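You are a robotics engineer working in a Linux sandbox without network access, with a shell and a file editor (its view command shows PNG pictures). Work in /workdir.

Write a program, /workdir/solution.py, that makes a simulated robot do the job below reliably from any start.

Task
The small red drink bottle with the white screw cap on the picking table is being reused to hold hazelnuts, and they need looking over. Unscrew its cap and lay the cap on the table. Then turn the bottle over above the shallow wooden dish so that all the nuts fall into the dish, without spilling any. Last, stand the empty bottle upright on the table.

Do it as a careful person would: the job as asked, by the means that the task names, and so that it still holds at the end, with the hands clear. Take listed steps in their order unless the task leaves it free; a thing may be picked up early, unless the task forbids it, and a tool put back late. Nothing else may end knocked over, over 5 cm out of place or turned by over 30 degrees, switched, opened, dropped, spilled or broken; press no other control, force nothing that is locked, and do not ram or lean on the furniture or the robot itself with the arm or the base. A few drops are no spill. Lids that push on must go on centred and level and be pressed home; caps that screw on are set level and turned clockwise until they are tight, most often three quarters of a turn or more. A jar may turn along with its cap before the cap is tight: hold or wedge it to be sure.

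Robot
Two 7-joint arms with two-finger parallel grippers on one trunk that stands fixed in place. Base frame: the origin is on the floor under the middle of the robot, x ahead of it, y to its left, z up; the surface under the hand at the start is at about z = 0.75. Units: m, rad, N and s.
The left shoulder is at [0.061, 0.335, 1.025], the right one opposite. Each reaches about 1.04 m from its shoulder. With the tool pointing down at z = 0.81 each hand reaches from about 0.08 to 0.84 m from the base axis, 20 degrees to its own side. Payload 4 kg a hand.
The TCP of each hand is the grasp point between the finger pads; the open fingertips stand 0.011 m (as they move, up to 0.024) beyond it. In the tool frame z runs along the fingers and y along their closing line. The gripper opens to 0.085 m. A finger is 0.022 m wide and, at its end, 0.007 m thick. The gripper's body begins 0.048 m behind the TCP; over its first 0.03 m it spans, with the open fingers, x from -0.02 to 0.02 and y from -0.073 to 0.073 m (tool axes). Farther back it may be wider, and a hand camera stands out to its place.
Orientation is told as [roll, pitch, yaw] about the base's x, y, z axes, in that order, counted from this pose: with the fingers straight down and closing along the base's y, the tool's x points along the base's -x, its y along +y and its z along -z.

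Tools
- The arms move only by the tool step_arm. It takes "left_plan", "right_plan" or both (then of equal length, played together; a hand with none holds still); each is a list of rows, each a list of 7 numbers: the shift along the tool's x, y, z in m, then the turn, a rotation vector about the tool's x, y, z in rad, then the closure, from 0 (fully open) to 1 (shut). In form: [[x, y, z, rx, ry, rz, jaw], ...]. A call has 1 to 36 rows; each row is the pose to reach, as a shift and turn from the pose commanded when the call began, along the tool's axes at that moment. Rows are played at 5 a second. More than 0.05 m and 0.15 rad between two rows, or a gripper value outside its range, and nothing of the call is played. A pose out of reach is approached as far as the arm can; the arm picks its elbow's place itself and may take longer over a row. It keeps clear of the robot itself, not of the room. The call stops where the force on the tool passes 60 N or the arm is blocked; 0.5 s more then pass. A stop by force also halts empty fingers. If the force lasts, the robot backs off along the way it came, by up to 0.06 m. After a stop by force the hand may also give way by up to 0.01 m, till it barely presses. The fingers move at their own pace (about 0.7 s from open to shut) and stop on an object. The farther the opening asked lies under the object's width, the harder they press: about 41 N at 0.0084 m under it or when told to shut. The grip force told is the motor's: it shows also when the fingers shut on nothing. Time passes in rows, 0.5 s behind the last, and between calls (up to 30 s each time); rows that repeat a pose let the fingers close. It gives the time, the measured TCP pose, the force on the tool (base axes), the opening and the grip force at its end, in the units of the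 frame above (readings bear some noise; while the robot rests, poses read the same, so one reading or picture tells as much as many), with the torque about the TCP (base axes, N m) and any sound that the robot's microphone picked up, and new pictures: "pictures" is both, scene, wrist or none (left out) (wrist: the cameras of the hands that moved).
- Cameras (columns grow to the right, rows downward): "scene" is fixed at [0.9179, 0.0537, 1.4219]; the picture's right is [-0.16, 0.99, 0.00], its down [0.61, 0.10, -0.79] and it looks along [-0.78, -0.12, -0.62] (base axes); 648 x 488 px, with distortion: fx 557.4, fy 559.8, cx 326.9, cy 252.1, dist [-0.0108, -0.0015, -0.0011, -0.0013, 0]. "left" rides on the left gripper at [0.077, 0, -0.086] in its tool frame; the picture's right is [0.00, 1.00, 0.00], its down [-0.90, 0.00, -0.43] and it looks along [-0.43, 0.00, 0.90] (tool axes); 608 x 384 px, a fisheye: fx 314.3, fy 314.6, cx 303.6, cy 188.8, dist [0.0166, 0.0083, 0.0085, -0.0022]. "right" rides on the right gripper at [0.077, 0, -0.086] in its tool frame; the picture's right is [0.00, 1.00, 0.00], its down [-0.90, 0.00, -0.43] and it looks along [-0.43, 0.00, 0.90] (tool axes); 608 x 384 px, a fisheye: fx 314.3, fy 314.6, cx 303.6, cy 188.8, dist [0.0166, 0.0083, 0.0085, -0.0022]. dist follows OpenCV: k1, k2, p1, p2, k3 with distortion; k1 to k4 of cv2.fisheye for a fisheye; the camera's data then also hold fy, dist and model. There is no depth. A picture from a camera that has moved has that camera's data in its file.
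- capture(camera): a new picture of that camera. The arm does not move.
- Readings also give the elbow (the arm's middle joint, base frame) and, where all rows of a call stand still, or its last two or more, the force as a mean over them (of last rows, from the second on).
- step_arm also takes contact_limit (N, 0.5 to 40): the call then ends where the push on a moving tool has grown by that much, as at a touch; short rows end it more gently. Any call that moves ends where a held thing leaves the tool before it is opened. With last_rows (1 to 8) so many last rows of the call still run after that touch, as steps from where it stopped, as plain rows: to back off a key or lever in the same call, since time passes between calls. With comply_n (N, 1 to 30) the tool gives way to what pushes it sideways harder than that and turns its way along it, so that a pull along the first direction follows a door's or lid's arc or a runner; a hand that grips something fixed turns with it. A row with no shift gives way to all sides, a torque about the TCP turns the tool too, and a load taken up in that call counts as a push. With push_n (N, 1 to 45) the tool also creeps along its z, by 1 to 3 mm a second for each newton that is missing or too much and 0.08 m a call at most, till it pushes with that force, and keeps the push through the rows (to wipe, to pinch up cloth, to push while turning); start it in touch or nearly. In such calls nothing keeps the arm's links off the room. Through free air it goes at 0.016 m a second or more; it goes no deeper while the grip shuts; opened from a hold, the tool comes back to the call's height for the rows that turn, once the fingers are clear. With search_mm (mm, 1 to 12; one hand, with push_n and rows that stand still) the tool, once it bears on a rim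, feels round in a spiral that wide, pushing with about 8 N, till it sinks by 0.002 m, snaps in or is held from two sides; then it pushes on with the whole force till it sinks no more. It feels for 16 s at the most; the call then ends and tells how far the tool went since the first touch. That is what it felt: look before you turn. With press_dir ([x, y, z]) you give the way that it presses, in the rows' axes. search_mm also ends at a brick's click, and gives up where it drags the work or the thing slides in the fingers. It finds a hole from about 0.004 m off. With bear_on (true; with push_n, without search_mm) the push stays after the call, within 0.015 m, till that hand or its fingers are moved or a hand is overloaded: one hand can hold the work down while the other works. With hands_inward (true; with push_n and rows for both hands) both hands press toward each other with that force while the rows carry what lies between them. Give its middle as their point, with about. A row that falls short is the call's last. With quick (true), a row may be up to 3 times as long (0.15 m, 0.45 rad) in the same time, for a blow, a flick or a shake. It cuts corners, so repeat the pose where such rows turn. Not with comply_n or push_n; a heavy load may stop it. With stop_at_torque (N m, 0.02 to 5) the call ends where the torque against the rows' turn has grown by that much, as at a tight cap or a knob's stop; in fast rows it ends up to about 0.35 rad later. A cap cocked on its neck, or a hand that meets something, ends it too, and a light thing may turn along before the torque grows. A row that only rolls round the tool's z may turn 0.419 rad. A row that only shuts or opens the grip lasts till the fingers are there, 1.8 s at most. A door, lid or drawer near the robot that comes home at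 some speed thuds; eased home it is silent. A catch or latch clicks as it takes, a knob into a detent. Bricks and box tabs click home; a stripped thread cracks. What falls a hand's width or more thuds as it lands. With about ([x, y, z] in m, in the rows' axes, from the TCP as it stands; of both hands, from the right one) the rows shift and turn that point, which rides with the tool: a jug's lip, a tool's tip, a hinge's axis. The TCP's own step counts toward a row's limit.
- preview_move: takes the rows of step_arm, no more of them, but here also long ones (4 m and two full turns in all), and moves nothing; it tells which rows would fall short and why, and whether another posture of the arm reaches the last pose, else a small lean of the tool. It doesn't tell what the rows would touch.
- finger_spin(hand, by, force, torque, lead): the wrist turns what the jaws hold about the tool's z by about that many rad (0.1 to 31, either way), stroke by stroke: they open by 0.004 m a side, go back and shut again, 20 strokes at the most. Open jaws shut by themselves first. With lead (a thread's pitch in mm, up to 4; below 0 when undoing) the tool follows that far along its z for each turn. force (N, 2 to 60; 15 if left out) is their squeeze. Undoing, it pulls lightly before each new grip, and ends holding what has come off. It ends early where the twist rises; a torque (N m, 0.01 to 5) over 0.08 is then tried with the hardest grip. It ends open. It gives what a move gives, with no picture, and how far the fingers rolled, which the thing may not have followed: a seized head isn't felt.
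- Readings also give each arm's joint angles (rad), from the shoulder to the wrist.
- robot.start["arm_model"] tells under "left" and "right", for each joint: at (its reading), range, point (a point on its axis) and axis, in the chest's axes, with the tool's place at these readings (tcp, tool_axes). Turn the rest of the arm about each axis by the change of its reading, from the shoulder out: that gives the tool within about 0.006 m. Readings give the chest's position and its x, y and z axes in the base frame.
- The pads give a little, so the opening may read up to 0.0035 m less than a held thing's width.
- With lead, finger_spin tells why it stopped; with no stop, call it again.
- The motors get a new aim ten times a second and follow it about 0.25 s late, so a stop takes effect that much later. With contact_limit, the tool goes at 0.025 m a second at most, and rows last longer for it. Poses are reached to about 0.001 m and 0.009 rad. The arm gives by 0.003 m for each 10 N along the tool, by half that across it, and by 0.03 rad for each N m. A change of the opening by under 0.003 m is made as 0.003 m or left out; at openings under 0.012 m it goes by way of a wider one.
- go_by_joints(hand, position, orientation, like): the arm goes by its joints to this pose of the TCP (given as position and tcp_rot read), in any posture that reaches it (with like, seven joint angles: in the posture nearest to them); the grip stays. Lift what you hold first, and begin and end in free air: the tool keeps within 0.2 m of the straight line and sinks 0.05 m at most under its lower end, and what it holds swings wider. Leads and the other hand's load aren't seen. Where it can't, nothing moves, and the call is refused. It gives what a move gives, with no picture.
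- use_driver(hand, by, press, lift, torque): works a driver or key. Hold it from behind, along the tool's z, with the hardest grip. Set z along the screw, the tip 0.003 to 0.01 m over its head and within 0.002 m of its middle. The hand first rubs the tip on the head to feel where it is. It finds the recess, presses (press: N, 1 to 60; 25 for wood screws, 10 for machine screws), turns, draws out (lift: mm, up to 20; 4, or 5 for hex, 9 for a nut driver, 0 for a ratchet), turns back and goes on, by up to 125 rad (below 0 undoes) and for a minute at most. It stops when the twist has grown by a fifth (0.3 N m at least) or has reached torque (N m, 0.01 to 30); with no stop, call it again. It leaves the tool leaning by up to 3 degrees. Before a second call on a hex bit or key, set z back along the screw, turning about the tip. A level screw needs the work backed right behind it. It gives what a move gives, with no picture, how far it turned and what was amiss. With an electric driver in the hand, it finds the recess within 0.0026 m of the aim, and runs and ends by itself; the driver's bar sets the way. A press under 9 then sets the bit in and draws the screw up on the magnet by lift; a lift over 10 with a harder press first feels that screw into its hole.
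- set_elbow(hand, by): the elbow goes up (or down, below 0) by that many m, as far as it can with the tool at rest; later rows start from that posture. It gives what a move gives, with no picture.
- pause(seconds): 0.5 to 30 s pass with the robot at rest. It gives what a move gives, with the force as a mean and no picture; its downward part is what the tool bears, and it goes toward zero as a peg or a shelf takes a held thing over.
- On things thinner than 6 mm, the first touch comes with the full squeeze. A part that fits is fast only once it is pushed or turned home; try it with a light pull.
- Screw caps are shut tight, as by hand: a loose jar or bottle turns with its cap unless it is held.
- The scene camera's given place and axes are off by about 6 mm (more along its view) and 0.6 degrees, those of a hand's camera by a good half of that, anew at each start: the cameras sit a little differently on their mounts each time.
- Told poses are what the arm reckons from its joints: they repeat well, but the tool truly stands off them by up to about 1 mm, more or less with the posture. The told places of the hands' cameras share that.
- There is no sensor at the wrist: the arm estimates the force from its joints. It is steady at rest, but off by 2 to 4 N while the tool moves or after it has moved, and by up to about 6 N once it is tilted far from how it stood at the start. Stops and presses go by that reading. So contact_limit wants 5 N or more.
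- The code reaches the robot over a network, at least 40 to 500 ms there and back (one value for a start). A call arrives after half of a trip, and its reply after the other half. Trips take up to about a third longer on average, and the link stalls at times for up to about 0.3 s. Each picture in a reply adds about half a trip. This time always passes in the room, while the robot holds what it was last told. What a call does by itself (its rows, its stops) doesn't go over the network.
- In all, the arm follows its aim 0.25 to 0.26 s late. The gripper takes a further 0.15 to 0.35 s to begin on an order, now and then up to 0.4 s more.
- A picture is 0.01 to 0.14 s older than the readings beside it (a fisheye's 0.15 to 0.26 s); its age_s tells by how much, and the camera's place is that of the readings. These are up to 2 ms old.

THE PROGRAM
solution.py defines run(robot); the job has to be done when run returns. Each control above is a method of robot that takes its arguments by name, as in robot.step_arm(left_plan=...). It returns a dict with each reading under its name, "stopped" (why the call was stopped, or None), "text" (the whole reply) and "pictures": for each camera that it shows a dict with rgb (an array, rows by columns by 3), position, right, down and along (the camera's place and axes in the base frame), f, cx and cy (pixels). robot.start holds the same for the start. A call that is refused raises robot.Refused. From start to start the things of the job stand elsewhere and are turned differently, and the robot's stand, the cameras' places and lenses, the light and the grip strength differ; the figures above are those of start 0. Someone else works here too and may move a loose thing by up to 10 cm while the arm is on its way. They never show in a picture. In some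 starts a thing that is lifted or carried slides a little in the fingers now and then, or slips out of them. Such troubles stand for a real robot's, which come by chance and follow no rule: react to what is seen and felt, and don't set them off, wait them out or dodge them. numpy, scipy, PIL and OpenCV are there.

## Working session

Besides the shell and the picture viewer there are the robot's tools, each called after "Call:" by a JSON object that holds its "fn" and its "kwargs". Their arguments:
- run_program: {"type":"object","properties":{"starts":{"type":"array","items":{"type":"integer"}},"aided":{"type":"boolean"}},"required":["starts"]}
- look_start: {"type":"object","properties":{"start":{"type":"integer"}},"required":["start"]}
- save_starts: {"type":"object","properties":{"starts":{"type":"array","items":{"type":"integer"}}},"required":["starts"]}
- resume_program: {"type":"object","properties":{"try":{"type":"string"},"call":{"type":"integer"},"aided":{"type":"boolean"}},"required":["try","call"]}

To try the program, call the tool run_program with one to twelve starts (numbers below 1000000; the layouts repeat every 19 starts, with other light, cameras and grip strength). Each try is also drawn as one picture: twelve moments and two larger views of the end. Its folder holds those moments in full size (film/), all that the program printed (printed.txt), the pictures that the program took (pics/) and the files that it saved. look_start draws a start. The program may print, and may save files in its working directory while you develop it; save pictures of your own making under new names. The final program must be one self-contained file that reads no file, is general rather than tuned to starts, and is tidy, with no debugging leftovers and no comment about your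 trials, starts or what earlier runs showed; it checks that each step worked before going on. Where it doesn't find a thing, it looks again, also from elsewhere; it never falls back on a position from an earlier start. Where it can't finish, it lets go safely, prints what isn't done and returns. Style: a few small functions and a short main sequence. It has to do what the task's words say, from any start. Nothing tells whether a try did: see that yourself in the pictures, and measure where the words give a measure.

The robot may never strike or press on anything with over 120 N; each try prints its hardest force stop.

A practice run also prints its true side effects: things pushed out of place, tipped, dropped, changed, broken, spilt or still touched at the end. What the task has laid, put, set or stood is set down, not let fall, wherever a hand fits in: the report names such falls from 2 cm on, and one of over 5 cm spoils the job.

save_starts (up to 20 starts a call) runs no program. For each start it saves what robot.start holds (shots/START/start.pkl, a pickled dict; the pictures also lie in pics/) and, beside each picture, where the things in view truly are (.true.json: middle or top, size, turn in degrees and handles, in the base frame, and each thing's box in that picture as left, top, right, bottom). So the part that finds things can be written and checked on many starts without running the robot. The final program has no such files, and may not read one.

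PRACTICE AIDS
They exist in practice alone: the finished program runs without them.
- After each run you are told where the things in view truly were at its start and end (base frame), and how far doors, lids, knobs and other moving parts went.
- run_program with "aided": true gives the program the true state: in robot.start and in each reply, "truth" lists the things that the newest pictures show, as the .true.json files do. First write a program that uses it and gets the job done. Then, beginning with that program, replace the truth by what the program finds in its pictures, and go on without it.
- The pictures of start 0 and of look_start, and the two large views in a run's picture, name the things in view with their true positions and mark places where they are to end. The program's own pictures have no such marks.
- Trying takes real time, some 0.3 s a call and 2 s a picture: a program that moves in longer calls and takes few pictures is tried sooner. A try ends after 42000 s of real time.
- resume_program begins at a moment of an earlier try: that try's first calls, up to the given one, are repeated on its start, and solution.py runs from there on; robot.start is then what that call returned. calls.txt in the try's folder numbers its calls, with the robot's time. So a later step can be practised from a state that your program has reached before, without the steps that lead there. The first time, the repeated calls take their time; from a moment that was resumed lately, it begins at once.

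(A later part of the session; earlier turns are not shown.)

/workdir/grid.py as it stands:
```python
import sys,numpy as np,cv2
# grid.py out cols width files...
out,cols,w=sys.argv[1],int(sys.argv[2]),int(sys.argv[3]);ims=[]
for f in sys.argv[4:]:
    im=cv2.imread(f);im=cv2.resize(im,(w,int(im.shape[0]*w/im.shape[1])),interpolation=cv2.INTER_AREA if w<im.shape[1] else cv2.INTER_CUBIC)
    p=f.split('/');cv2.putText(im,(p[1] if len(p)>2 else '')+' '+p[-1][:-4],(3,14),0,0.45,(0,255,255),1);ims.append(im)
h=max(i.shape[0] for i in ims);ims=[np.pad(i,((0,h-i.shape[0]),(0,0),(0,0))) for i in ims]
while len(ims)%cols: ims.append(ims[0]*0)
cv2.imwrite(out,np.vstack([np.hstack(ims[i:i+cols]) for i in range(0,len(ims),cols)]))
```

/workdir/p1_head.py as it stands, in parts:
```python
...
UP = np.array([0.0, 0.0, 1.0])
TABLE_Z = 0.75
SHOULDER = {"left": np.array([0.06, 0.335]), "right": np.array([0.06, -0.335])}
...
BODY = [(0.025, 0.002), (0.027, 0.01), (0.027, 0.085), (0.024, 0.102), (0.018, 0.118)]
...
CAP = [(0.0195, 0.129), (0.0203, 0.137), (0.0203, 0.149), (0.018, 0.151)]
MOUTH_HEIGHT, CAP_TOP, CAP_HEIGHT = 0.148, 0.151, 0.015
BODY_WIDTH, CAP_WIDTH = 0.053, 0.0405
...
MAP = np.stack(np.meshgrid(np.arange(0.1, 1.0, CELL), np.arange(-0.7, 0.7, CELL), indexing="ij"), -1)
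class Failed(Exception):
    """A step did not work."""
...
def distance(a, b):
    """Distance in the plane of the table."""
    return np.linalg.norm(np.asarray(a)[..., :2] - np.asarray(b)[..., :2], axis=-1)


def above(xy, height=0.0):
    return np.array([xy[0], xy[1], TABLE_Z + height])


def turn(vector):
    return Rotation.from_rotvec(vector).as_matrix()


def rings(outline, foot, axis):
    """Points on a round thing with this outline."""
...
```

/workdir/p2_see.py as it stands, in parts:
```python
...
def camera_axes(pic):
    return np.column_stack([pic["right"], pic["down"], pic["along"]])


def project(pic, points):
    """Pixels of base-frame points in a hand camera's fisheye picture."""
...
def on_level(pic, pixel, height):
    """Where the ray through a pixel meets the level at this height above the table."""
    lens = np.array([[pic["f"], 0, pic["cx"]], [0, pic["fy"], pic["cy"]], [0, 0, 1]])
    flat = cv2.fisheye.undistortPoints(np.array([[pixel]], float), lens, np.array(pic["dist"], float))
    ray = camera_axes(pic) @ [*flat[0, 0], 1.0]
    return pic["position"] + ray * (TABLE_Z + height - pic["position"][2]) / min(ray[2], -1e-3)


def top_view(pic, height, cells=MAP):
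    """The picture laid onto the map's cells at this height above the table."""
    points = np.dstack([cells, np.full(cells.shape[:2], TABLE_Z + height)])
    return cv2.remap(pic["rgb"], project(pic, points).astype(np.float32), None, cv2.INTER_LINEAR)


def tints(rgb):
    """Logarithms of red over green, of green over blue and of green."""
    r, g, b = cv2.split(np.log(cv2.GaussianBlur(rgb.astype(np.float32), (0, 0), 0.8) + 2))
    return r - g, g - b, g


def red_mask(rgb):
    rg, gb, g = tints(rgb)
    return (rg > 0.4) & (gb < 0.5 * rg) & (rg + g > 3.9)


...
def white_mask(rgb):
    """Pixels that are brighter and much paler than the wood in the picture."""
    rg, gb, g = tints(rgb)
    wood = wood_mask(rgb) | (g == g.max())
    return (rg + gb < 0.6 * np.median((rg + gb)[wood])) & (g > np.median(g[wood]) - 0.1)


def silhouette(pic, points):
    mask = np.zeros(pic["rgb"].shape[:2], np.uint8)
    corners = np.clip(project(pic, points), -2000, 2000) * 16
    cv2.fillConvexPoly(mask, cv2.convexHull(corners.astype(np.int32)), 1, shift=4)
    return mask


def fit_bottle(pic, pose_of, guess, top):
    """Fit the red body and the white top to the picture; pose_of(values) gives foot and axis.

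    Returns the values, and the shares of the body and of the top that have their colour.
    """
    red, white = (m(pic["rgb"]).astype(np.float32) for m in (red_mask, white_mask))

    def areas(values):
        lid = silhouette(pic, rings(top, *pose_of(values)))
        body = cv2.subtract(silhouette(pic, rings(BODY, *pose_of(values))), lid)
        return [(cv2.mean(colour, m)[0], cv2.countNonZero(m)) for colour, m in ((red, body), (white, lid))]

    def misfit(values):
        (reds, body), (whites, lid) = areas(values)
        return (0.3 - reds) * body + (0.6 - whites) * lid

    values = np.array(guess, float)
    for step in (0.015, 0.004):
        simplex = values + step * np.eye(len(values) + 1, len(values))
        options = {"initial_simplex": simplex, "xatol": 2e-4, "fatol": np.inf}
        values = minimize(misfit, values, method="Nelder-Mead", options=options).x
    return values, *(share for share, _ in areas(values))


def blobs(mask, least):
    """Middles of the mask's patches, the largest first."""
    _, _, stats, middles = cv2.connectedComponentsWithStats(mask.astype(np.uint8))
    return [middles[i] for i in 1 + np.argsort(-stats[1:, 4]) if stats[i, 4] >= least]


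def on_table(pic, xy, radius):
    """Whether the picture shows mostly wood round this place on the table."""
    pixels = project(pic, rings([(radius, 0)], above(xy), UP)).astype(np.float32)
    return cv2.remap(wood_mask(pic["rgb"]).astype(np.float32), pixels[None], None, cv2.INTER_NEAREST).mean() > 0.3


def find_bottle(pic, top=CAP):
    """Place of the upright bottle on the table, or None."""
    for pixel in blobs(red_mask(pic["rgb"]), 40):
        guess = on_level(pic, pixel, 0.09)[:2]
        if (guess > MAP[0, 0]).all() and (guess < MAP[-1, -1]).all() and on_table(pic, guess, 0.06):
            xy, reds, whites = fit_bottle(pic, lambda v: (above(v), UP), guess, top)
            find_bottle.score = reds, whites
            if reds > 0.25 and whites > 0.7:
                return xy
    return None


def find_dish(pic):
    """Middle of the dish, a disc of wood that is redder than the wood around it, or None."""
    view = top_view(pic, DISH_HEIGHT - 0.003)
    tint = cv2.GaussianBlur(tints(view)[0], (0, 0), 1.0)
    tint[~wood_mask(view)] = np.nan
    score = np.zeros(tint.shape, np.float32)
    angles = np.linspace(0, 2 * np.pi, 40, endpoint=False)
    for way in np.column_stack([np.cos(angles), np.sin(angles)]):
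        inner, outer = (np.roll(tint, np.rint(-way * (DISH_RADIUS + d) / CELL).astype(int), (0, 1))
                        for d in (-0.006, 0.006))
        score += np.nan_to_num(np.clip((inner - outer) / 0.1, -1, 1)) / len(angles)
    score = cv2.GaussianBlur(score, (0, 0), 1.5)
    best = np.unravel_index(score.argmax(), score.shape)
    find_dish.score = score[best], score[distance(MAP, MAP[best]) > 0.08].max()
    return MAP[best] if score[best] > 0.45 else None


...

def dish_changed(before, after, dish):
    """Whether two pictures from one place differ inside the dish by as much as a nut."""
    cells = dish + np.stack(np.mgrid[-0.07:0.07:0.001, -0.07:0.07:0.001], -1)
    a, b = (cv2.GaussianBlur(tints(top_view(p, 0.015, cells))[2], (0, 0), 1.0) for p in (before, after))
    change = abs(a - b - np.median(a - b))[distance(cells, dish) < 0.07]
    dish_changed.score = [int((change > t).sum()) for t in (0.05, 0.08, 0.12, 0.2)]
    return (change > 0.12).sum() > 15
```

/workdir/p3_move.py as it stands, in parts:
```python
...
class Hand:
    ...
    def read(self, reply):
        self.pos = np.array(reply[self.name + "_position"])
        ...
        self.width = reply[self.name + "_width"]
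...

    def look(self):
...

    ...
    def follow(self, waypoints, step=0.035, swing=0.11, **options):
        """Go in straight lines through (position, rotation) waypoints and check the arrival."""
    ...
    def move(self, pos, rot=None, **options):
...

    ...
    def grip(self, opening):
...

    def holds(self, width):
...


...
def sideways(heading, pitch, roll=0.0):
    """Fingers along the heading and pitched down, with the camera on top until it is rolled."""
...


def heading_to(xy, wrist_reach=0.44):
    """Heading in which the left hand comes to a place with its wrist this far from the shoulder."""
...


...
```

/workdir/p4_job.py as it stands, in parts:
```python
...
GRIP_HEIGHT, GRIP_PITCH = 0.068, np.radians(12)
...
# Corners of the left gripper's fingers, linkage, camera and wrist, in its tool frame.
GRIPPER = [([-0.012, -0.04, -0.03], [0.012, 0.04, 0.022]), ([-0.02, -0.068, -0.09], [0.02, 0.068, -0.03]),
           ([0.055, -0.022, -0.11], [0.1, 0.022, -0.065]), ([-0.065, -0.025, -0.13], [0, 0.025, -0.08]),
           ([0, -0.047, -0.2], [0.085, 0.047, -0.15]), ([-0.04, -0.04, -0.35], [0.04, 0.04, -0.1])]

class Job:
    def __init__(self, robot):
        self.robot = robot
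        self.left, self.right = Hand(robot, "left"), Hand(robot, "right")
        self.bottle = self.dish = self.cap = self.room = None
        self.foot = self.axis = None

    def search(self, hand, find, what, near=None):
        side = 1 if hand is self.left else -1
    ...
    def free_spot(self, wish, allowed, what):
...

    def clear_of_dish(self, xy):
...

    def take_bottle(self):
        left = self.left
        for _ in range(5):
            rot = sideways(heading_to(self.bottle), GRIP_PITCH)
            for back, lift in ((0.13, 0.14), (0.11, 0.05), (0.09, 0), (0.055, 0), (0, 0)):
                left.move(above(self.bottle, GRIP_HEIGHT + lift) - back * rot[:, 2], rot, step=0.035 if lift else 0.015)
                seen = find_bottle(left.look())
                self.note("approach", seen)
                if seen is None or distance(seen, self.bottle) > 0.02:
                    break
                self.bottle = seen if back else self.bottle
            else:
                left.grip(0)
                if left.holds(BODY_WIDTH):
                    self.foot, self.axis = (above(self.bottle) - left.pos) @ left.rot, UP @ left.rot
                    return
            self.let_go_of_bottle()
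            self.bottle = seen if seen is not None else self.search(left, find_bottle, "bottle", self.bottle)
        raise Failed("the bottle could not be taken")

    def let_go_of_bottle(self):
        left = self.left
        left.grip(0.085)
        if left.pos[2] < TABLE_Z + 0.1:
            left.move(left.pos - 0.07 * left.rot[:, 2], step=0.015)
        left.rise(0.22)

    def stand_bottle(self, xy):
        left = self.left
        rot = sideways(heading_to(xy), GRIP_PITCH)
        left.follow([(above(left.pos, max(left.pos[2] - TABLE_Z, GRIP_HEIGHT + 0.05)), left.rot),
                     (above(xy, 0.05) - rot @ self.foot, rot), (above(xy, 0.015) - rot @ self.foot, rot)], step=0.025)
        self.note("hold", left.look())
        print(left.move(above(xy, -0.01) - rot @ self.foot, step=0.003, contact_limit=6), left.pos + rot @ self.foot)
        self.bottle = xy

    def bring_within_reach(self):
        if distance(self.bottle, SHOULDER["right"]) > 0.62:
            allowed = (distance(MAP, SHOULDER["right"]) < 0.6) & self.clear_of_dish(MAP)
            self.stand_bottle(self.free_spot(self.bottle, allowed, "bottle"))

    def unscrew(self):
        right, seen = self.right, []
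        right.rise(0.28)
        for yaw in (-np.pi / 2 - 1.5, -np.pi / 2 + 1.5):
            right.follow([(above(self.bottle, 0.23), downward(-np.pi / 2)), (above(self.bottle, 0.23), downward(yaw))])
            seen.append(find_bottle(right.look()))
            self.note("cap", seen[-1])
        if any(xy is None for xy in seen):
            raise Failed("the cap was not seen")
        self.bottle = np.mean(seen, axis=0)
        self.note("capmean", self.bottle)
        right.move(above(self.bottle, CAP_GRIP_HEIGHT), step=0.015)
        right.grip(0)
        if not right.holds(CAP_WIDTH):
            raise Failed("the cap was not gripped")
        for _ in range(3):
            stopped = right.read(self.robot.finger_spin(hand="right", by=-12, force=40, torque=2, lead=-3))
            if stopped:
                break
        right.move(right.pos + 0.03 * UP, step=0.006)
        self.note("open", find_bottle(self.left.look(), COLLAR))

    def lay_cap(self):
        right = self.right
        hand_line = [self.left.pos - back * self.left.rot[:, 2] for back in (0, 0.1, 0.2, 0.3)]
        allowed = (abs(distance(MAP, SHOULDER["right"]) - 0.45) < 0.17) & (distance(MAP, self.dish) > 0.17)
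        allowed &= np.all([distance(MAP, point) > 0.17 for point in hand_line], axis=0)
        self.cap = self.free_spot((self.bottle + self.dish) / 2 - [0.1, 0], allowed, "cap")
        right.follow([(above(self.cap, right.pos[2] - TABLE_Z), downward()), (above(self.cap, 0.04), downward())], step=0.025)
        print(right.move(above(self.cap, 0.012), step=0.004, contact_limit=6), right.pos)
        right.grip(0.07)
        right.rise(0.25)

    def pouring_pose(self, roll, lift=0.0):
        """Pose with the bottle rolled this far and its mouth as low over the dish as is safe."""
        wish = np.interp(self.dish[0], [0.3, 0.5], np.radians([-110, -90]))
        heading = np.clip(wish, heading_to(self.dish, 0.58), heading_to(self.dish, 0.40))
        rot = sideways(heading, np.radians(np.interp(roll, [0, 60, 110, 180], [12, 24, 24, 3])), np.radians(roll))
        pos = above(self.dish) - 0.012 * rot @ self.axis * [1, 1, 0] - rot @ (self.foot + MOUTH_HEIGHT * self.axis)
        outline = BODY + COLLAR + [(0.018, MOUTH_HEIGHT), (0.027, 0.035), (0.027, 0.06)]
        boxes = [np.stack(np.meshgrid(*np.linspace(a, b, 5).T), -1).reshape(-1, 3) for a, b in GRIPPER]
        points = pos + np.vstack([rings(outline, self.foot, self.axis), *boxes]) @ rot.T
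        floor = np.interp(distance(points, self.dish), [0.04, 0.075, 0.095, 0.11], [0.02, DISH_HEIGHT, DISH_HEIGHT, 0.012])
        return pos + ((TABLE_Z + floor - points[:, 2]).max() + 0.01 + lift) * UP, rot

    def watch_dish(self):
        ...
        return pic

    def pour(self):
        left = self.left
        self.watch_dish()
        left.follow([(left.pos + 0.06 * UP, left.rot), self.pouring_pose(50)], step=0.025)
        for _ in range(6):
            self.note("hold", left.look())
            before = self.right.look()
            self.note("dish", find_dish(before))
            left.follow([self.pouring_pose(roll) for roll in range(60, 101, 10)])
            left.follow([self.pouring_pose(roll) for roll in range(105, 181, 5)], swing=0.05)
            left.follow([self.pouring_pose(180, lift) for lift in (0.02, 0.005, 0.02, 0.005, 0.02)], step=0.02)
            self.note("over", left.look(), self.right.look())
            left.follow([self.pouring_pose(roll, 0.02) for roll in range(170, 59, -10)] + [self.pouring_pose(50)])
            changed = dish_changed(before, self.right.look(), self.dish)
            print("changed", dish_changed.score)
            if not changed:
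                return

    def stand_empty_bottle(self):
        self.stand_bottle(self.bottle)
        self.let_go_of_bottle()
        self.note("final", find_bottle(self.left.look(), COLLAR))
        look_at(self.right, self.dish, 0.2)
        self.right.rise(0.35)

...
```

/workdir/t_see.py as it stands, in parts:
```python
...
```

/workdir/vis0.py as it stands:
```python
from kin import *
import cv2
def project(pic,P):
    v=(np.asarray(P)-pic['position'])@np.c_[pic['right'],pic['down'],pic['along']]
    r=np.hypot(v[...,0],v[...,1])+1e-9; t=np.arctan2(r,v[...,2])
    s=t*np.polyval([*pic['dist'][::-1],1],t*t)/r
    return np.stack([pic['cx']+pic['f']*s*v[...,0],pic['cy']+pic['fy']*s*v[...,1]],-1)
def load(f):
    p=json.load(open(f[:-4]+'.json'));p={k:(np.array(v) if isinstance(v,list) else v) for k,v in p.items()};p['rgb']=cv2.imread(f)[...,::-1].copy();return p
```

Call:
{"fn": "run_program", "kwargs": {"starts": [0,15], "aided": true}}

```text
start 0: the program ran to its end; ended at 229 s after 102 calls; force stops 0; side effects: none; picture: runs/009_start0/film.png
truly, at the start (base frame, m): smoothie bottle middle [0.554, 0.02, 0.824], turned 69.0 degrees; picking table top [0.4, -0.09, 0.75], turned 90.0 degrees; walnut dish middle [0.301, -0.015, 0.765], turned -36.0 degrees; lid middle [0.554, 0.02, 0.894], turned 69.0 degrees; cafe order carton right flap middle [0.4, -0.389, 0.862], turned to 250.1 degrees (shut 0.0, open 190.0)
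truly, at the end (base frame, m): smoothie bottle middle [0.559, 0.02, 0.824], turned 85.0 degrees; picking table top [0.4, -0.09, 0.75], turned 90.0 degrees; walnut dish middle [0.301, -0.015, 0.765], turned -36.0 degrees; lid middle [0.371, 0.141, 0.757], turned 78.0 degrees; flattened carton middle [0.93, 0.0, 0.774], turned 94.0 degrees; flattened carton middle [0.93, 0.0, 0.758], turned 90.0 degrees
truly, parts that move: cafe order carton right flap turns from 0 (shut) to 190 (open) degrees: 250.1 at the start, 250.1 to 250.1 on the way, 250.1 at the end; roller conveyor thirteenth roller turns from 0 (shut) to 360 (open) degrees: 0 at the start, 0 to 0 on the way, 0 at the end; roller conveyor fourteenth roller turns from 0 (shut) to 360 (open) degrees: 0 at the start, 0 to 0 on the way, 0 at the end; roller conveyor twelfth roller turns from 0 (shut) to 360 (open) degrees: 0 at the start, 0 to 0 on the way, 0 at the end; roller conveyor eleventh roller turns from 0 (shut) to 360 (open) degrees: 0 at the start, 0 to 0 on the way, 0 at the end; roller conveyor tenth roller turns from 0 (shut) to 360 (open) degrees: 0 at the start, 0 to 0 on the way, 0 at the end; roller conveyor ninth roller turns from 0 (shut) to 360 (open) degrees: 0 at the start, 0 to 0 on the way, 0 at the end
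  approach 10 [ 4.8 -2.6] [0.556 0.99 ] [0.554, 0.02, 0.824]
  approach 12 [ 4.2 -0.1] [0.574 0.974] [0.554, 0.02, 0.824]
  approach 14 [4.4 0.9] [0.559 0.941] [0.554, 0.02, 0.824]
  approach 16 [4.3 1. ] [0.593 0.952] [0.554, 0.02, 0.824]
  approach 18 [3.7 1.4] [0.704 0.947] [0.554, 0.02, 0.824]
  cap 22 [0.3 0.5] [0.699 1.   ] 
  cap 24 [ 2.5 -1.7] [0.713 1.   ] 
  capmean 24 [ 1.4 -0.6] [0.713 1.   ] 
## call 27 finger_spin ['stopped: it has come off its thread and is still held'] 0.0538 0.04
  open 29 None [0.714 0.561] 
stopped in row 6 (right hand): the force on the tool changed by as much as was asked; the commanded pose now lies on the row's line, as far along as the tool got [0.37  0.139 0.773]
  dish 36 [-1. -3.] [0.907 0.203] 
  hold 38 slide mm [1. 0. 1.] tilt 49 49 q [-0.2  1.  -0.5  2.2 -1.1  0.8  2.1]
  dish 39 [ 1. -5.] [0.698 0.204] 
  over 44 slide mm [-1. -0.  1.] tilt 165 165 q [ 0.1  1.1 -0.3  2.  -1.2  1.3 -0.2]
changed [10584, 8359, 7091, 5642]
  hold 47 slide mm [0. 1. 2.] tilt 49 49 q [-0.2  1.  -0.5  2.2 -1.1  0.8  2.1]
  dish 48 [ 1. -5.] [0.699 0.203] 
  over 53 slide mm [-1.  0.  1.] tilt 165 165 q [ 0.   1.1 -0.3  2.  -1.2  1.3 -0.2]
changed [1656, 799, 283, 48]
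  hold 56 slide mm [0. 1. 1.] tilt 49 49 q [-0.2  1.  -0.5  2.2 -1.1  0.8  2.1]
  dish 57 [ 1. -5.] [0.701 0.214] 
  over 62 slide mm [ 0. -0.  1.] tilt 165 165 q [ 0.1  1.1 -0.3  2.  -1.2  1.3 -0.2]
changed [1993, 1211, 760, 323]
  hold 65 slide mm [-2.  1.  2.] tilt 48 49 q [-0.2  1.  -0.5  2.2 -1.1  0.8  2.1]
  dish 66 [ 1. -5.] [0.697 0.21 ] 
  over 71 slide mm [ 3. -1.  2.] tilt 165 165 q [ 0.1  1.1 -0.3  2.  -1.2  1.3 -0.2]
changed [5787, 4592, 3738, 2746]
  hold 74 slide mm [13.  0.  6.] tilt 51 49 q [-0.2  1.  -0.5  2.2 -1.1  0.8  2.1]
  dish 75 [ 1. -5.] [0.702 0.21 ] 
  over 80 slide mm [13. -0.  7.] tilt 170 165 q [ 0.1  1.1 -0.3  2.  -1.2  1.3 -0.2]
changed [5592, 4365, 3515, 2407]
  hold 83 slide mm [16.  0.  9.] tilt 53 49 q [-0.2  1.  -0.5  2.2 -1.1  0.8  2.1]
  dish 84 [ 1. -5.] [0.706 0.207] 
  over 89 slide mm [18. -0. 10.] tilt 176 165 q [ 0.1  1.1 -0.3  2.  -1.2  1.3 -0.2]
changed [4995, 3822, 2841, 1844]
  hold 93 slide mm [19.  0. 10.] tilt 10 0 q [-0.4  1.3 -0.6  1.8 -1.5  0.8  3. ]
None [0.559 0.02  0.74 ]
  final 98 None [0.579 0.534] 
lowest elbow 1.1271

start 15: the program ran to its end; ended at 113 s after 88 calls; force stops 0; side effects: none; picture: runs/009_start15/film.png
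truly, at the start (base frame, m): smoothie bottle middle [0.625, 0.286, 0.824], turned 45.0 degrees; picking table top [0.45, -0.09, 0.75], turned 90.0 degrees; walnut dish middle [0.506, -0.271, 0.765], turned 58.0 degrees; lid middle [0.625, 0.286, 0.894], turned 44.0 degrees; cafe order carton right flap middle [0.45, -0.389, 0.862], turned to 250.1 degrees (shut 0.0, open 190.0)
truly, at the end (base frame, m): smoothie bottle middle [0.625, 0.286, 0.824], turned 45.0 degrees; picking table top [0.45, -0.09, 0.75], turned 90.0 degrees; walnut dish middle [0.506, -0.271, 0.765], turned 58.0 degrees; lid middle [0.625, 0.286, 0.894], turned 44.0 degrees; cafe order carton right flap middle [0.45, -0.389, 0.862], turned to 250.1 degrees (shut 0.0, open 190.0); platform lift release valve middle [0.747, 0.48, 0.89], turned to 0.0 degrees (shut 0.0, open 90.0)
truly, parts that move: cafe order carton right flap turns from 0 (shut) to 190 (open) degrees: 250.1 at the start, 250.1 to 250.1 on the way, 250.1 at the end; platform lift release valve turns from 0 (shut) to 90 (open) degrees: 0 at the start, 0 to 0 on the way, 0 at the end; roller conveyor fourteenth roller turns from 0 (shut) to 360 (open) degrees: 0 at the start, 0 to 0 on the way, 0 at the end; roller conveyor thirteenth roller turns from 0 (shut) to 360 (open) degrees: 0 at the start, 0 to 0 on the way, 0 at the end; roller conveyor twelfth roller turns from 0 (shut) to 360 (open) degrees: 0 at the start, 0 to 0 on the way, 0 at the end
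  approach 10 [ 4.2 -5.7] [0.624 0.95 ] [0.625, 0.286, 0.824]
  approach 12 [ 4.2 -6.5] [0.644 0.849] [0.625, 0.286, 0.824]
  approach 14 [  8.  -12.3] [0.652 0.808] [0.625, 0.286, 0.824]
  approach 16 [ 6.  -8.7] [0.709 0.786] [0.625, 0.286, 0.824]
  approach 18 None [0.709 0.786] [0.625, 0.286, 0.824]
  approach 26 [ 4.6 -5.7] [0.619 0.911] [0.625, 0.286, 0.824]
  approach 28 [ 3.7 -5. ] [0.643 0.83 ] [0.625, 0.286, 0.824]
  approach 30 [ 11.7 -20. ] [0.665 0.852] [0.625, 0.286, 0.824]
  approach 32 [ 5.3 -9. ] [0.713 0.792] [0.625, 0.286, 0.824]
  approach 34 None [0.713 0.792] [0.625, 0.286, 0.824]
  approach 42 [ 4.7 -5.2] [0.617 0.899] [0.625, 0.286, 0.824]
  approach 44 [ 4.5 -5.8] [0.642 0.878] [0.625, 0.286, 0.824]
  approach 46 [ 11.5 -18.5] [0.666 0.801] [0.625, 0.286, 0.824]
  approach 48 [ 3.6 -8.1] [0.703 0.805] [0.625, 0.286, 0.824]
  approach 50 None [0.711 0.564] [0.625, 0.286, 0.824]
  approach 58 [ 3.3 -6. ] [0.618 0.93 ] [0.625, 0.286, 0.824]
  approach 60 [ 3.5 -5.2] [0.647 0.858] [0.625, 0.286, 0.824]
  approach 62 [  8.  -11.8] [0.65  0.793] [0.625, 0.286, 0.824]
  approach 64 [ 5.7 -9.9] [0.708 0.79 ] [0.625, 0.286, 0.824]
  approach 66 None [0.708 0.79 ] [0.625, 0.286, 0.824]
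  approach 74 [ 3.3 -6.3] [0.623 0.941] [0.625, 0.286, 0.824]
  approach 76 [ 3.1 -5.6] [0.642 0.853] [0.625, 0.286, 0.824]
  approach 78 [  8.5 -12.9] [0.653 0.806] [0.625, 0.286, 0.824]
  approach 80 [ 4.1 -8.3] [0.697 0.807] [0.625, 0.286, 0.824]
  approach 82 None [0.723 0.578] [0.625, 0.286, 0.824]
Not done: the bottle could not be taken
lowest elbow 1.181
```

```bash
cd /workdir; R=runs/009_start0/pics; S=runs/009_start15/pics; ls $R/*.png | xargs -n1 basename | tr '\n' ' '; ls runs/009_start0; cat > vm.py <<'E'
import sys
from vis0 import *
exec(open('p1_head.py').read()+open('p2_see.py').read())
out=[]
for f in sys.argv[1:]:
    p=load(f);m=np.dstack([red_mask(p['rgb']),white_mask(p['rgb']),white_mask(p['rgb'])]).astype(np.uint8)*200
    out.append(cv2.resize(np.vstack([p['rgb'],m]),None,fx=.6,fy=.6,interpolation=cv2.INTER_AREA))
cv2.imwrite('view/b.png',np.hstack(out)[...,::-1])
E
python3 vm.py $(ls $S/*_left.png | sed -n '6p;8p') $(ls $R/*_left.png | tail -2); python3 grid.py view/a.png 4 380 $(ls $R/*_right.png | sed -n '7,14p')
```

```text
000_left.png 000_right.png 000_scene.png 003_left.png 006_right.png 008_left.png 009_right.png 012_left.png 014_left.png 016_left.png 019_left.png 021_left.png 027_right.png 030_right.png 036_left.png 045_right.png 048_left.png 049_right.png 054_left.png 055_right.png 058_right.png 059_left.png 060_right.png 065_left.png 066_right.png 069_right.png 070_left.png 071_right.png 076_left.png 077_right.png 080_right.png 081_left.png 082_right.png 087_left.png 088_right.png 090_right.png 091_left.png 092_right.png 098_left.png 099_right.png 101_right.png 102_left.png 103_right.png 108_left.png 109_right.png 112_right.png 114_left.png 120_left.png 123_right.png calls.txt
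film
film.png
pics
printed.txt
room.png
solution.py
```

View /workdir/view/a.png

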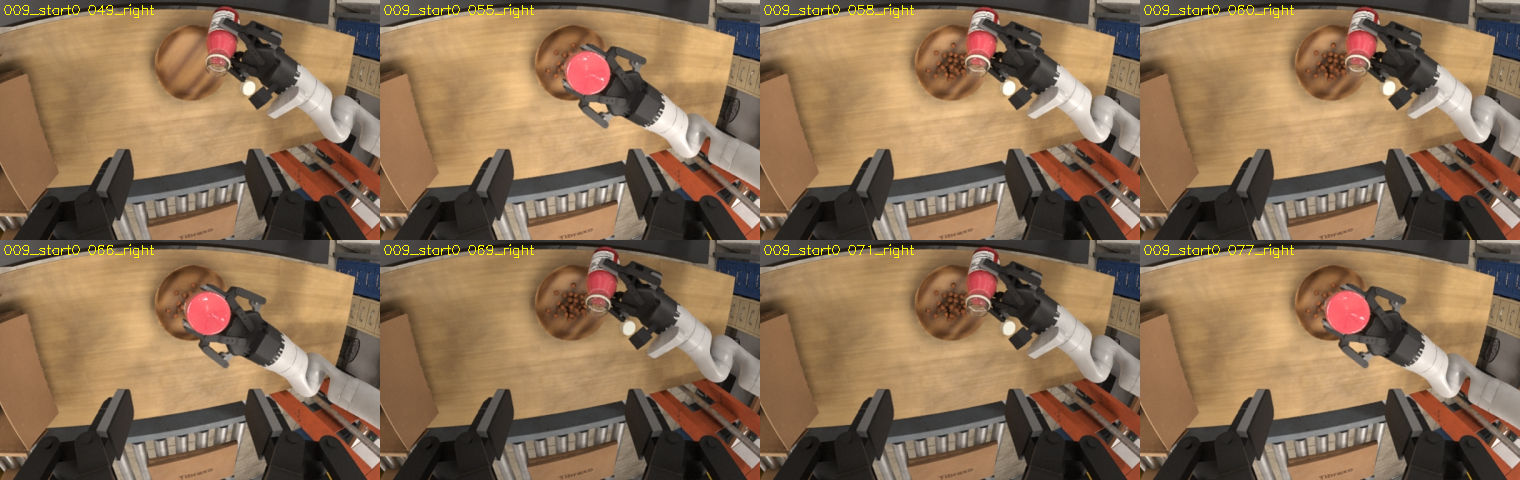

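View /workdir/view/b.png

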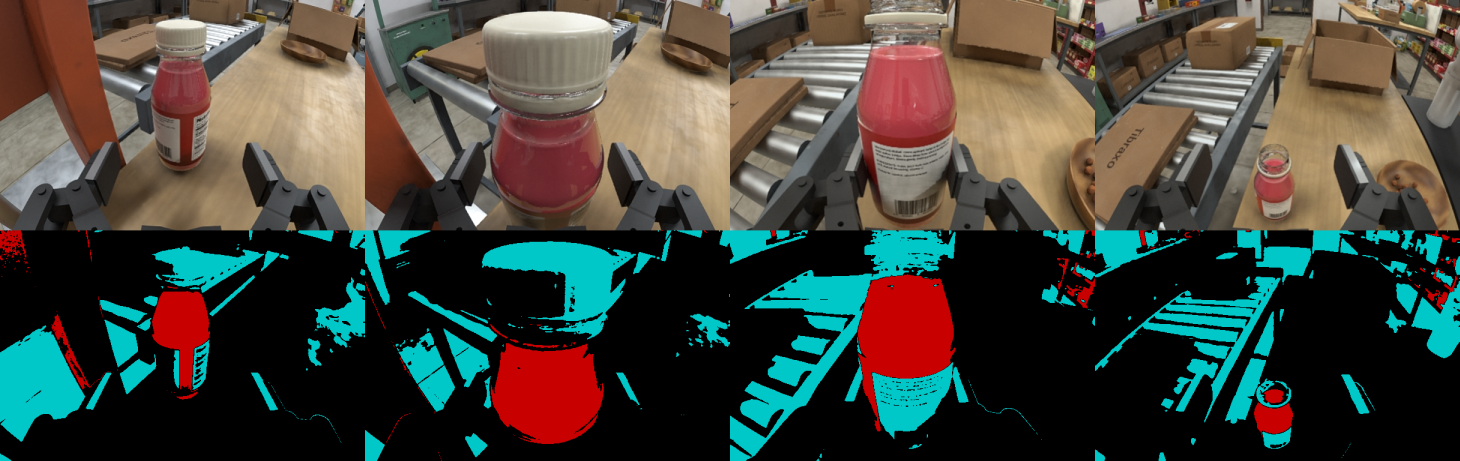

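```bash
cd /workdir; python3 - <<'E'
s=open('p1_head.py').read()
a=s.index('BODY = ');b=s.index('MOUTH_HEIGHT')
s=s[:a]+'''LABEL = [(0.025, 0.002), (0.027, 0.01), (0.027, 0.085)]
BREAST = [(0.026, 0.085), (0.0235, 0.102), (0.018, 0.118)]
COLLAR = [(0.017, 0.122), (0.0195, 0.129), (0.0195, 0.135)]
CAP = COLLAR + [(0.0203, 0.137), (0.0203, 0.149)]
CAP_FACE = [(0.019, 0.151)]
'''+s[b:]
open('p1_head.py','w').write(s)
s=open('p2_see.py').read()
a=s.index('def fit_bottle');b=s.index('def blobs')
s=s[:a]+'''def fit_bottle(pic, pose_of, guess, capped):
    """Fit the bottle's outline to the picture; pose_of(values) gives its foot and axis.

    Returns the values, the share of the breast that is red and that of the cap's face that is white.
    """
    red, white = (m(pic["rgb"]).astype(np.float32) for m in (red_mask, white_mask))
    top = [(CAP_FACE, white, True), (CAP, white, False)] if capped else [(COLLAR, 0 * white, False)]
    parts = top + [(BREAST, red, True), (LABEL, red, False)]

    def judge(values):
        """Each pixel of its part's colour counts for the pose; in a plain part the others count against it."""
        hidden, score, shares = np.zeros(red.shape, np.uint8), 0.0, []
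        for outline, colour, plain in parts:
            shown = cv2.subtract(silhouette(pic, rings(outline, *pose_of(values))), hidden)
            hidden += shown
            shares.append(cv2.mean(colour, shown)[0])
            score += cv2.countNonZero(shown) * (shares[-1] - plain * (1 - shares[-1]))
        return -score, shares

    values = np.array(guess, float)
    for step in (0.015, 0.004):
        options = {"initial_simplex": values + step * np.eye(len(values) + 1, len(values)), "xatol": 2e-4, "fatol": np.inf}
        values = minimize(lambda v: judge(v)[0], values, method="Nelder-Mead", options=options).x
    shares = judge(values)[1]
    return values, shares[-2], shares[0]


'''+s[b:]
a=s.index('def find_bottle');b=s.index('def find_dish')
s=s[:a]+'''def find_bottle(pic, capped=True, near=None):
    """Place of the upright bottle on the table, or None."""
    guesses = [on_level(pic, pixel, 0.09)[:2] for pixel in blobs(red_mask(pic["rgb"]), 40)]
    guesses = [xy for xy in guesses if (xy > MAP[0, 0]).all() and (xy < MAP[-1, -1]).all() and on_table(pic, xy, 0.06)]
    for guess in guesses if near is None else [near]:
        xy, red, white = fit_bottle(pic, lambda v: (above(v), UP), guess, capped)
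        find_bottle.score = red, white
        if red > 0.45 and (white > 0.6 or not capped or near is not None):
            return xy
    return None


'''+s[b:]
open('p2_see.py','w').write(s)
E
python3 t_see.py; cat > t3.py <<'E'
from vis0 import *
import glob,time
exec(open('p1_head.py').read()+open('p2_see.py').read())
for R,b,idx in(('009_start0',(.554,.02),range(3,8)),('009_start15',(.625,.286),range(3,8))):
    fs=sorted(glob.glob(f'runs/{R}/pics/*_left.png'))
    for i in idx:
        x=find_bottle(load(fs[i]),near=np.array(b)+[.008,-.008]);print(R,fs[i][-12:],1000*(x-b),np.array(find_bottle.score))
# in hand
CAMR=np.array([[0,1,0],[-.903,0,-.43],[-.43,0,.903]]).T
def tool(p):
    R=camera_axes(p)@CAMR.T;return p['position']-R@[.0756,0,-.087],R
for n in(36,48,54,59,65,70,76,81,87,91,98,102,108,114):
    p=load(f'runs/009_start0/pics/{n:03d}_left.png');pos,R=tool(p)
    def pose(v):
        ax=R@turn([0,np.radians(12)+v[2]/0.08,0])@[1,0,0];return pos+R@[v[0],0,v[1]]-0.068*ax,ax
    t=time.time();v,r,w=fit_bottle(p,pose,[0,0,0],False);print(n,np.round(v[:2]*1000,1),np.round(np.degrees(v[2]/.08),1),round(r,2),round(time.time()-t,2))
E
python3 t3.py
```

```text
14 right bottle [0.003 0.012] [495, 282, 527, 313] [0.974 0.864]
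16 right bottle [0.003 0.011] [527, 206, 561, 245] [0.96 1.  ]
22 right bottle [0.011 0.007] [509, 225, 540, 259] [0.928 1.   ]
45 left dish [-0.014  0.01 ] [8, 125, 82, 222] [0.598 0.196]
57 right bottle [0.009 0.008] [433, 209, 465, 243] [0.934 1.   ]
106 [-0.     0.     0.905  0.987] [0.003 0.004 0.104 0.047] [-0.007 -0.007  0.485  0.664] 114 [-0.002  0.001  0.75   0.22 ] [0.004 0.004 0.15  0.049] [-0.014 -0.009  0.46   0.094] [0.009 0.015 0.958 0.359] 0.18930849584482484
009_start0 012_left.png [ 4.653 -1.772] [0.958 0.991]
009_start0 014_left.png [4.415 0.803] [0.967 0.99 ]
009_start0 016_left.png [4.207 2.259] [0.976 0.997]
009_start0 019_left.png [4.005 2.071] [0.971 0.957]
009_start0 021_left.png [3.783 1.183] [0.951 0.852]
009_start15 012_left.png [ 4.838 -5.784] [0.934 0.986]
009_start15 014_left.png [ 4.023 -6.25 ] [0.956 0.997]
009_start15 016_left.png [ 2.981 -3.911] [0.974 1.   ]
009_start15 018_left.png [ 4.961 -5.885] [0.965 0.998]
009_start15 021_left.png [ 2.333 -5.632] [0.941 1.   ]
36 [-11.5  -4.5] -22.6 0.95 0.11
48 [-11.1  -2. ] -20.0 0.95 0.12
54 [-14.5   2.7] -21.8 0.9 0.14
59 [-11.8  -2.9] -21.6 0.96 0.12
65 [-14.6   2.4] -22.4 0.9 0.13
70 [-7.4  1.1] -11.6 0.93 0.13
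76 [-13.4   1.4] -22.3 0.9 0.11
81 [-12.6  -0.6] -17.6 0.94 0.1
87 [-8.  -0.1] -20.5 0.89 0.1
91 [9.5 2.6] -12.8 0.91 0.09
98 [4.4 8. ] -7.1 0.91 0.08
102 [14.4  3.6] -25.9 0.91 0.09
108 [19.  -4.3] -41.9 0.89 0.09
114 [16.4 -1.9] -23.2 0.9 0.11
```

```bash
cd /workdir; cat > t3.py <<'E'
from vis0 import *
import glob,time
src=open('p1_head.py').read()+open('p2_see.py').read()
exec(src.replace("(LABEL, red, False)]","(LABEL, np.maximum(red,white), True)]"))
CAMR=np.array([[0,1,0],[-.903,0,-.43],[-.43,0,.903]]).T
def tool(p):
    R=camera_axes(p)@CAMR.T;return p['position']-R@[.0756,0,-.087],R
L=lambda n,c='left':load(f'runs/009_start0/pics/{n:03d}_{c}.png')
def poser(p):
    pos,R=tool(p)
    def pose(v):
        ax=R@turn([0,np.radians(12)+v[2]/0.08,0])@[1,0,0];return pos+R@[v[0],0,v[1]]-0.068*ax,ax
    return pose
fmt=lambda v:(np.round(v[:2]*1000,1),np.round(np.degrees(v[2]/.08),1))
for n in(48,59,70,81,91,102):
    v,r,w=fit_bottle(L(n+1,'right'),poser(L(n)),[0,0,0],False);print('right',n,*fmt(v),round(r,2))
ref=L(36);pose=poser(ref)
hh,aa=np.meshgrid(np.arange(.055,.136,.001),np.radians(np.arange(-65,66,3)))
prof=np.array(LABEL+BREAST[1:]+COLLAR);rr=np.interp(hh,prof[:,1],prof[:,0])
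def tex(p,f,v):
    foot,ax=poser(p)(v);y=tool(p)[1][:,1];z=np.cross(ax,y)
    P=foot+hh[...,None]*ax+rr[...,None]*(np.sin(aa)[...,None]*y-np.cos(aa)[...,None]*z)
    return cv2.remap(f,project(p,P).astype(np.float32),None,1,borderMode=cv2.BORDER_REPLICATE)
feat=lambda p,s:cv2.GaussianBlur(np.clip(tints(p['rgb'])[0],0,.9),(0,0),s)
for n in(48,54,59,65,70,76,81,87,91,98,102,108,114):
    p=L(n);v=np.zeros(3)
    for s,st in((8,.01),(2,.003)):
        a=tex(ref,feat(ref,s),np.zeros(3)).ravel();f=feat(p,s)
        r=minimize(lambda v:-np.corrcoef(a,tex(p,f,v).ravel())[0,1],v,method='Nelder-Mead',options=dict(initial_simplex=v+st*np.eye(4,3),xatol=1e-4));v=r.x
    print('tex',n,*fmt(v),round(-r.fun,2))
E
python3 t3.py
```

```text
right 48 [1.4 2.4] 1.0 0.98
right 59 [1.  2.6] 1.6 0.98
right 70 [1.1 3. ] 1.5 0.98
right 81 [-1.2  3.6] 3.5 0.98
right 91 [15.1  7.8] -2.4 0.99
right 102 [17.1 10.8] -7.1 0.97
tex 48 [ 0.1 -0.1] 0.1 0.96
tex 54 [-3.6  1.4] -3.3 0.92
tex 59 [ 0.2 -0.2] 0.2 0.97
tex 65 [-3.6  1.6] -3.2 0.92
tex 70 [ 0.4 -0.1] 0.5 0.97
tex 76 [-2.9  1.1] -3.1 0.92
tex 81 [-0.6  0.6] 2.3 0.94
tex 87 [-0.8  1.4] -4.3 0.91
tex 91 [13.9  8.3] 2.1 0.9
tex 98 [12.9  9. ] 2.6 0.85
tex 102 [18.6 14. ] 6.2 0.92
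tex 108 [21.5 15.9] 9.2 0.88
tex 114 [22.5 15.5] 9.9 0.91
```

```bash
cd /workdir
python3 - <<'E'
s=open('p2_see.py').read()
s=s.replace("(LABEL, red, False)]","(LABEL, np.maximum(red, white), lying)]").replace("def fit_bottle(pic, pose_of, guess, capped):","def fit_bottle(pic, pose_of, guess, capped, lying=False):")
a=s.index('def dish_changed')
s=s[:a]+'''def dish_changed(before, after, dish):
    """Whether two pictures from one place differ inside the dish by as much as a nut."""
    cells = dish + np.stack(np.mgrid[-0.09:0.09:0.001, -0.09:0.09:0.001], -1)
    change = np.subtract(*(tints(top_view(pic, 0.015, cells))[2] for pic in (before, after)))
    detail = cv2.GaussianBlur(change, (0, 0), 1.2) - cv2.GaussianBlur(change, (0, 0), 7)
    dish_changed.score = abs(detail)[distance(cells, dish) < 0.07].max()
    return dish_changed.score > 0.1


'''
open('p2_see.py','w').write(s)
s=open('p4_job.py').read()
a=s.index('GRIPPER = ');b=s.index('class Job')
s=s[:a]+'''GRIPPER = np.vstack([np.stack(np.meshgrid(*np.linspace(low, high, 5).T), -1).reshape(-1, 3) for low, high in [
    ([-0.012, -0.04, -0.03], [0.012, 0.04, 0.022]), ([-0.02, -0.068, -0.09], [0.02, 0.068, -0.03]),
    ([0.055, -0.022, -0.11], [0.1, 0.022, -0.065]), ([-0.065, -0.025, -0.13], [0, 0.025, -0.08]),
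    ([0, -0.047, -0.2], [0.085, 0.047, -0.15]), ([-0.04, -0.04, -0.35], [0.04, 0.04, -0.1])]])
APPROACH = [(0.13, 0.14), (0.11, 0.05), (0.09, 0), (0.055, 0), (0, 0)]


'''+s[b:]
a=s.index('    def take_bottle');b=s.index('    def let_go_of')
s=s[:a]+'''    def close_on_bottle(self, stages):
        """Come at the bottle in stages, looking after each; False if it is not where it was."""
        left, rot = self.left, sideways(heading_to(self.bottle), GRIP_PITCH)
        for back, lift in stages:
            left.move(above(self.bottle, GRIP_HEIGHT + lift) - back * rot[:, 2], rot, step=0.035 if lift else 0.015)
            seen = find_bottle(left.look(), near=self.bottle)
            self.note("approach", seen)
            if seen is None or distance(seen, self.bottle) > 0.02:
                return False
            self.bottle = seen if back else self.bottle
        left.grip(0)
        self.foot, self.axis = (above(self.bottle) - left.pos) @ left.rot, UP @ left.rot
        return left.holds(BODY_WIDTH)

    def take_bottle(self):
        for _ in range(5):
            if self.close_on_bottle(APPROACH):
                return
            self.let_go_of_bottle()
            self.bottle = self.search(self.left, find_bottle, "bottle", self.bottle)
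        raise Failed("the bottle could not be taken")

'''+s[b:]
a=s.index('    def stand_bottle');b=s.index('    def unscrew')
s=s[:a]+'''    def stand_bottle(self, xy):
        """Set the bottle on the table, as upright as the gripper's room over the table allows."""
        left = self.left
        for lean in np.radians(np.arange(0, 13, 2)):
            rot = sideways(heading_to(xy), np.arctan2(-self.axis[2], self.axis[0]) + lean)
            if ((GRIPPER - self.foot) @ rot[2]).min() > 0.004:
                break
        height = max(left.pos[2] - TABLE_Z, GRIP_HEIGHT + 0.055)
        left.follow([(above(left.pos, height), left.rot), (above(xy, 0.055) - rot @ self.foot, rot),
                     (above(xy, 0.025) - rot @ self.foot, rot)], step=0.025)
        self.note("hold", left.look())
        left.move(above(xy, -0.025) - rot @ self.foot, step=0.004, contact_limit=6)
        self.note("down", {})
        left.grip(0.085)
        self.bottle = xy

    def bring_within_reach(self):
        if distance(self.bottle, SHOULDER["right"]) > 0.62:
            allowed = (distance(MAP, SHOULDER["right"]) < 0.6) & self.clear_of_dish(MAP)
            self.stand_bottle(self.free_spot(self.bottle, allowed, "bottle"))
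            if not self.close_on_bottle(APPROACH[-1:]):
                self.take_bottle()

'''+s[b:]
s=s.replace('''        self.note("capmean", self.bottle)
''','''        self.note("capmean", self.bottle)
        self.foot = (above(self.bottle) - self.left.pos) @ self.left.rot
''').replace("find_bottle(self.left.look(), COLLAR)","find_bottle(self.left.look(), False, self.bottle)").replace("seen.append(find_bottle(right.look()))","seen.append(find_bottle(right.look(), near=self.bottle))")
s=s.replace("print(right.move(above(self.cap, 0.012), step=0.004, contact_limit=6), right.pos)","right.move(above(self.cap, 0.012), step=0.004, contact_limit=6)")
s=s.replace('''        outline = BODY + COLLAR + [(0.018, MOUTH_HEIGHT), (0.027, 0.035), (0.027, 0.06)]
        boxes = [np.stack(np.meshgrid(*np.linspace(a, b, 5).T), -1).reshape(-1, 3) for a, b in GRIPPER]
        points = pos + np.vstack([rings(outline, self.foot, self.axis), *boxes]) @ rot.T
''','''        outline = LABEL + BREAST + COLLAR + [(0.018, MOUTH_HEIGHT), (0.027, 0.035), (0.027, 0.06)]
        points = pos + np.vstack([rings(outline, self.foot, self.axis), GRIPPER]) @ rot.T
''')
a=s.index('    def pour(self)');b=s.index('    def stand_empty')
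s=s[:a]+'''    def measure_hold(self, pic):
        """How the bottle now lies in the left hand: it can slide and pivot between the pads."""
        left = self.left

        def hold(values):
            axis = turn([0, values[2] / 0.08, 0]) @ self.axis
            return self.foot + [values[0], 0, values[1]] + GRIP_HEIGHT * (self.axis - axis), axis

        def pose(values):
            foot, axis = hold(values)
            return left.pos + left.rot @ foot, left.rot @ axis

        values, red, _ = fit_bottle(pic, pose, [0, 0, 0], False, True)
        self.foot, self.axis = hold(values)
        self.note("hold", pic)

    def show_bottle(self):
        """Hold the tilted bottle beside the dish, under the right camera."""
        pos, rot = self.pouring_pose(55)
        self.left.follow([(pos - 0.07 * rot[:, 2] * [1, 1, 0], rot)], step=0.025)
        pic = self.right.look()
        self.measure_hold(pic)
        self.note("dish", find_dish(pic))
        return pic

    def pour(self):
        left = self.left
        self.watch_dish()
        left.move(left.pos + 0.06 * UP, step=0.02)
        before = self.show_bottle()
        for _ in range(6):
            left.follow([self.pouring_pose(roll) for roll in [*range(55, 100, 6), *range(100, 181, 4)]], step=0.025)
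            self.note("over", left.look(), self.right.look())
            left.follow([self.pouring_pose(180, lift) for lift in (0.02, 0.005, 0.025)]
                        + [self.pouring_pose(roll, 0.02) for roll in range(175, 54, -6)], step=0.025, swing=0.13)
            after = self.show_bottle()
            changed = dish_changed(before, after, self.dish)
            self.note("changed", dish_changed.score)
            if not changed:
                return
            before = after

'''+s[b:]
open('p4_job.py','w').write(s)
E
cat > p5_dev.py <<'E'


# ---- development wrapper
np.set_printoptions(precision=2, suppress=True, linewidth=170)
_run = run
LOG = []
def log(*a):
    LOG.append(' '.join(map(str, a))); open('log.txt', 'w').write('\n'.join(LOG) + '\n')
class Spy:
    def __init__(s, r):
        s.r = r; s.start = r.start; s.Refused = r.Refused; s.T = {}; s.n = 0; s.low = 9; s.see(r.start)
    def see(s, rep):
        for t in rep.get('truth', []):
            o = s.T.get(t['name'])
            if o and t['name'] == 'walnut dish' and distance(o['centre'], t['centre']) > 0.002: log('## dish moved', o['centre'], t['centre'], 'call', s.n)
            s.T[t['name']] = t
        if 'left_position' in rep:
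            s.last = rep; s.low = min(s.low, rep['left_elbow'][2])
    def __getattr__(s, k):
        def f(**kw):
            rep = getattr(s.r, k)(**kw); s.n += 1; s.see(rep)
            ex = [l for l in rep['text'].split('\n') if not l.startswith(('left', 'right', 'chest', 'time', 'taken', 'stops so', 'hardest', 'fingers rolled', 'strokes', 'stopped: it has come off')) and 'as much as was asked' not in l]
            if ex and k != 'capture': log('## call', s.n, k, ex, rep.get('left_width'), rep.get('right_width'))
            if k != 'capture': log('   .', s.n, k, rep['time'], 'L', np.array(rep['left_position']) * 100, rep['left_width'], rep['left_ft_force'], 'R', np.array(rep['right_position']) * 100, rep['right_width'], rep['right_ft_force'])
            return rep
        return f
def run(robot):
    global SPY
    SPY = spy = Spy(robot); ch = []
    def note(self, tag, v=None, *a):
        b = spy.T.get('smoothie bottle')
        if tag == 'changed': ch.append(round(float(v), 2)); return
        if tag == 'down': log(' down', spy.n, 'foot mm', round(1000 * ((self.left.pos + self.left.rot @ self.foot)[2] - TABLE_Z))); return
        if isinstance(v, dict):
            h = self.left; est = np.round(1000 * (self.foot + GRIP_HEIGHT * self.axis)), round(np.degrees(np.arctan2(-self.axis[2], self.axis[0])))
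            if b is None: log(' ', tag, spy.n, 'est', *est); return
            c = (np.array(b['centre']) - h.pos) @ h.rot
            log(' ', tag, spy.n, 'est', *est, 'err mm', np.round(1000 * (c - self.foot - 0.074 * self.axis)), 'tilt', b['tilt'], round(np.degrees(np.arccos((h.rot @ self.axis)[2]))), 'q', np.round(spy.last['left_joint angles'], 1))
            return
        t = spy.T.get('walnut dish' if tag == 'dish' else 'lid' if tag.startswith('cap') else 'smoothie bottle', {'centre': [0, 0, 0]})['centre']
        log(' ', tag, spy.n, None if v is None else np.round(1000 * (v - t[:2]), 1), np.array(find_dish.score if tag == 'dish' else find_bottle.score), t if tag == 'approach' else '')
    Job.note = note
    sv = Job.survey
    def survey(self):
        sv(self); cv2.imwrite('room.png', np.clip(self.room * 1500, 0, 255).astype(np.uint8))
    Job.survey = survey
    _run(spy)
    print('elbow', spy.low, 'changed', ch, *[l[:170] for l in LOG if l.startswith('##')][:4])
E
cat p[1-5]_*.py > solution.py; python3 -c "import solution"
```

```text
(no output)
```

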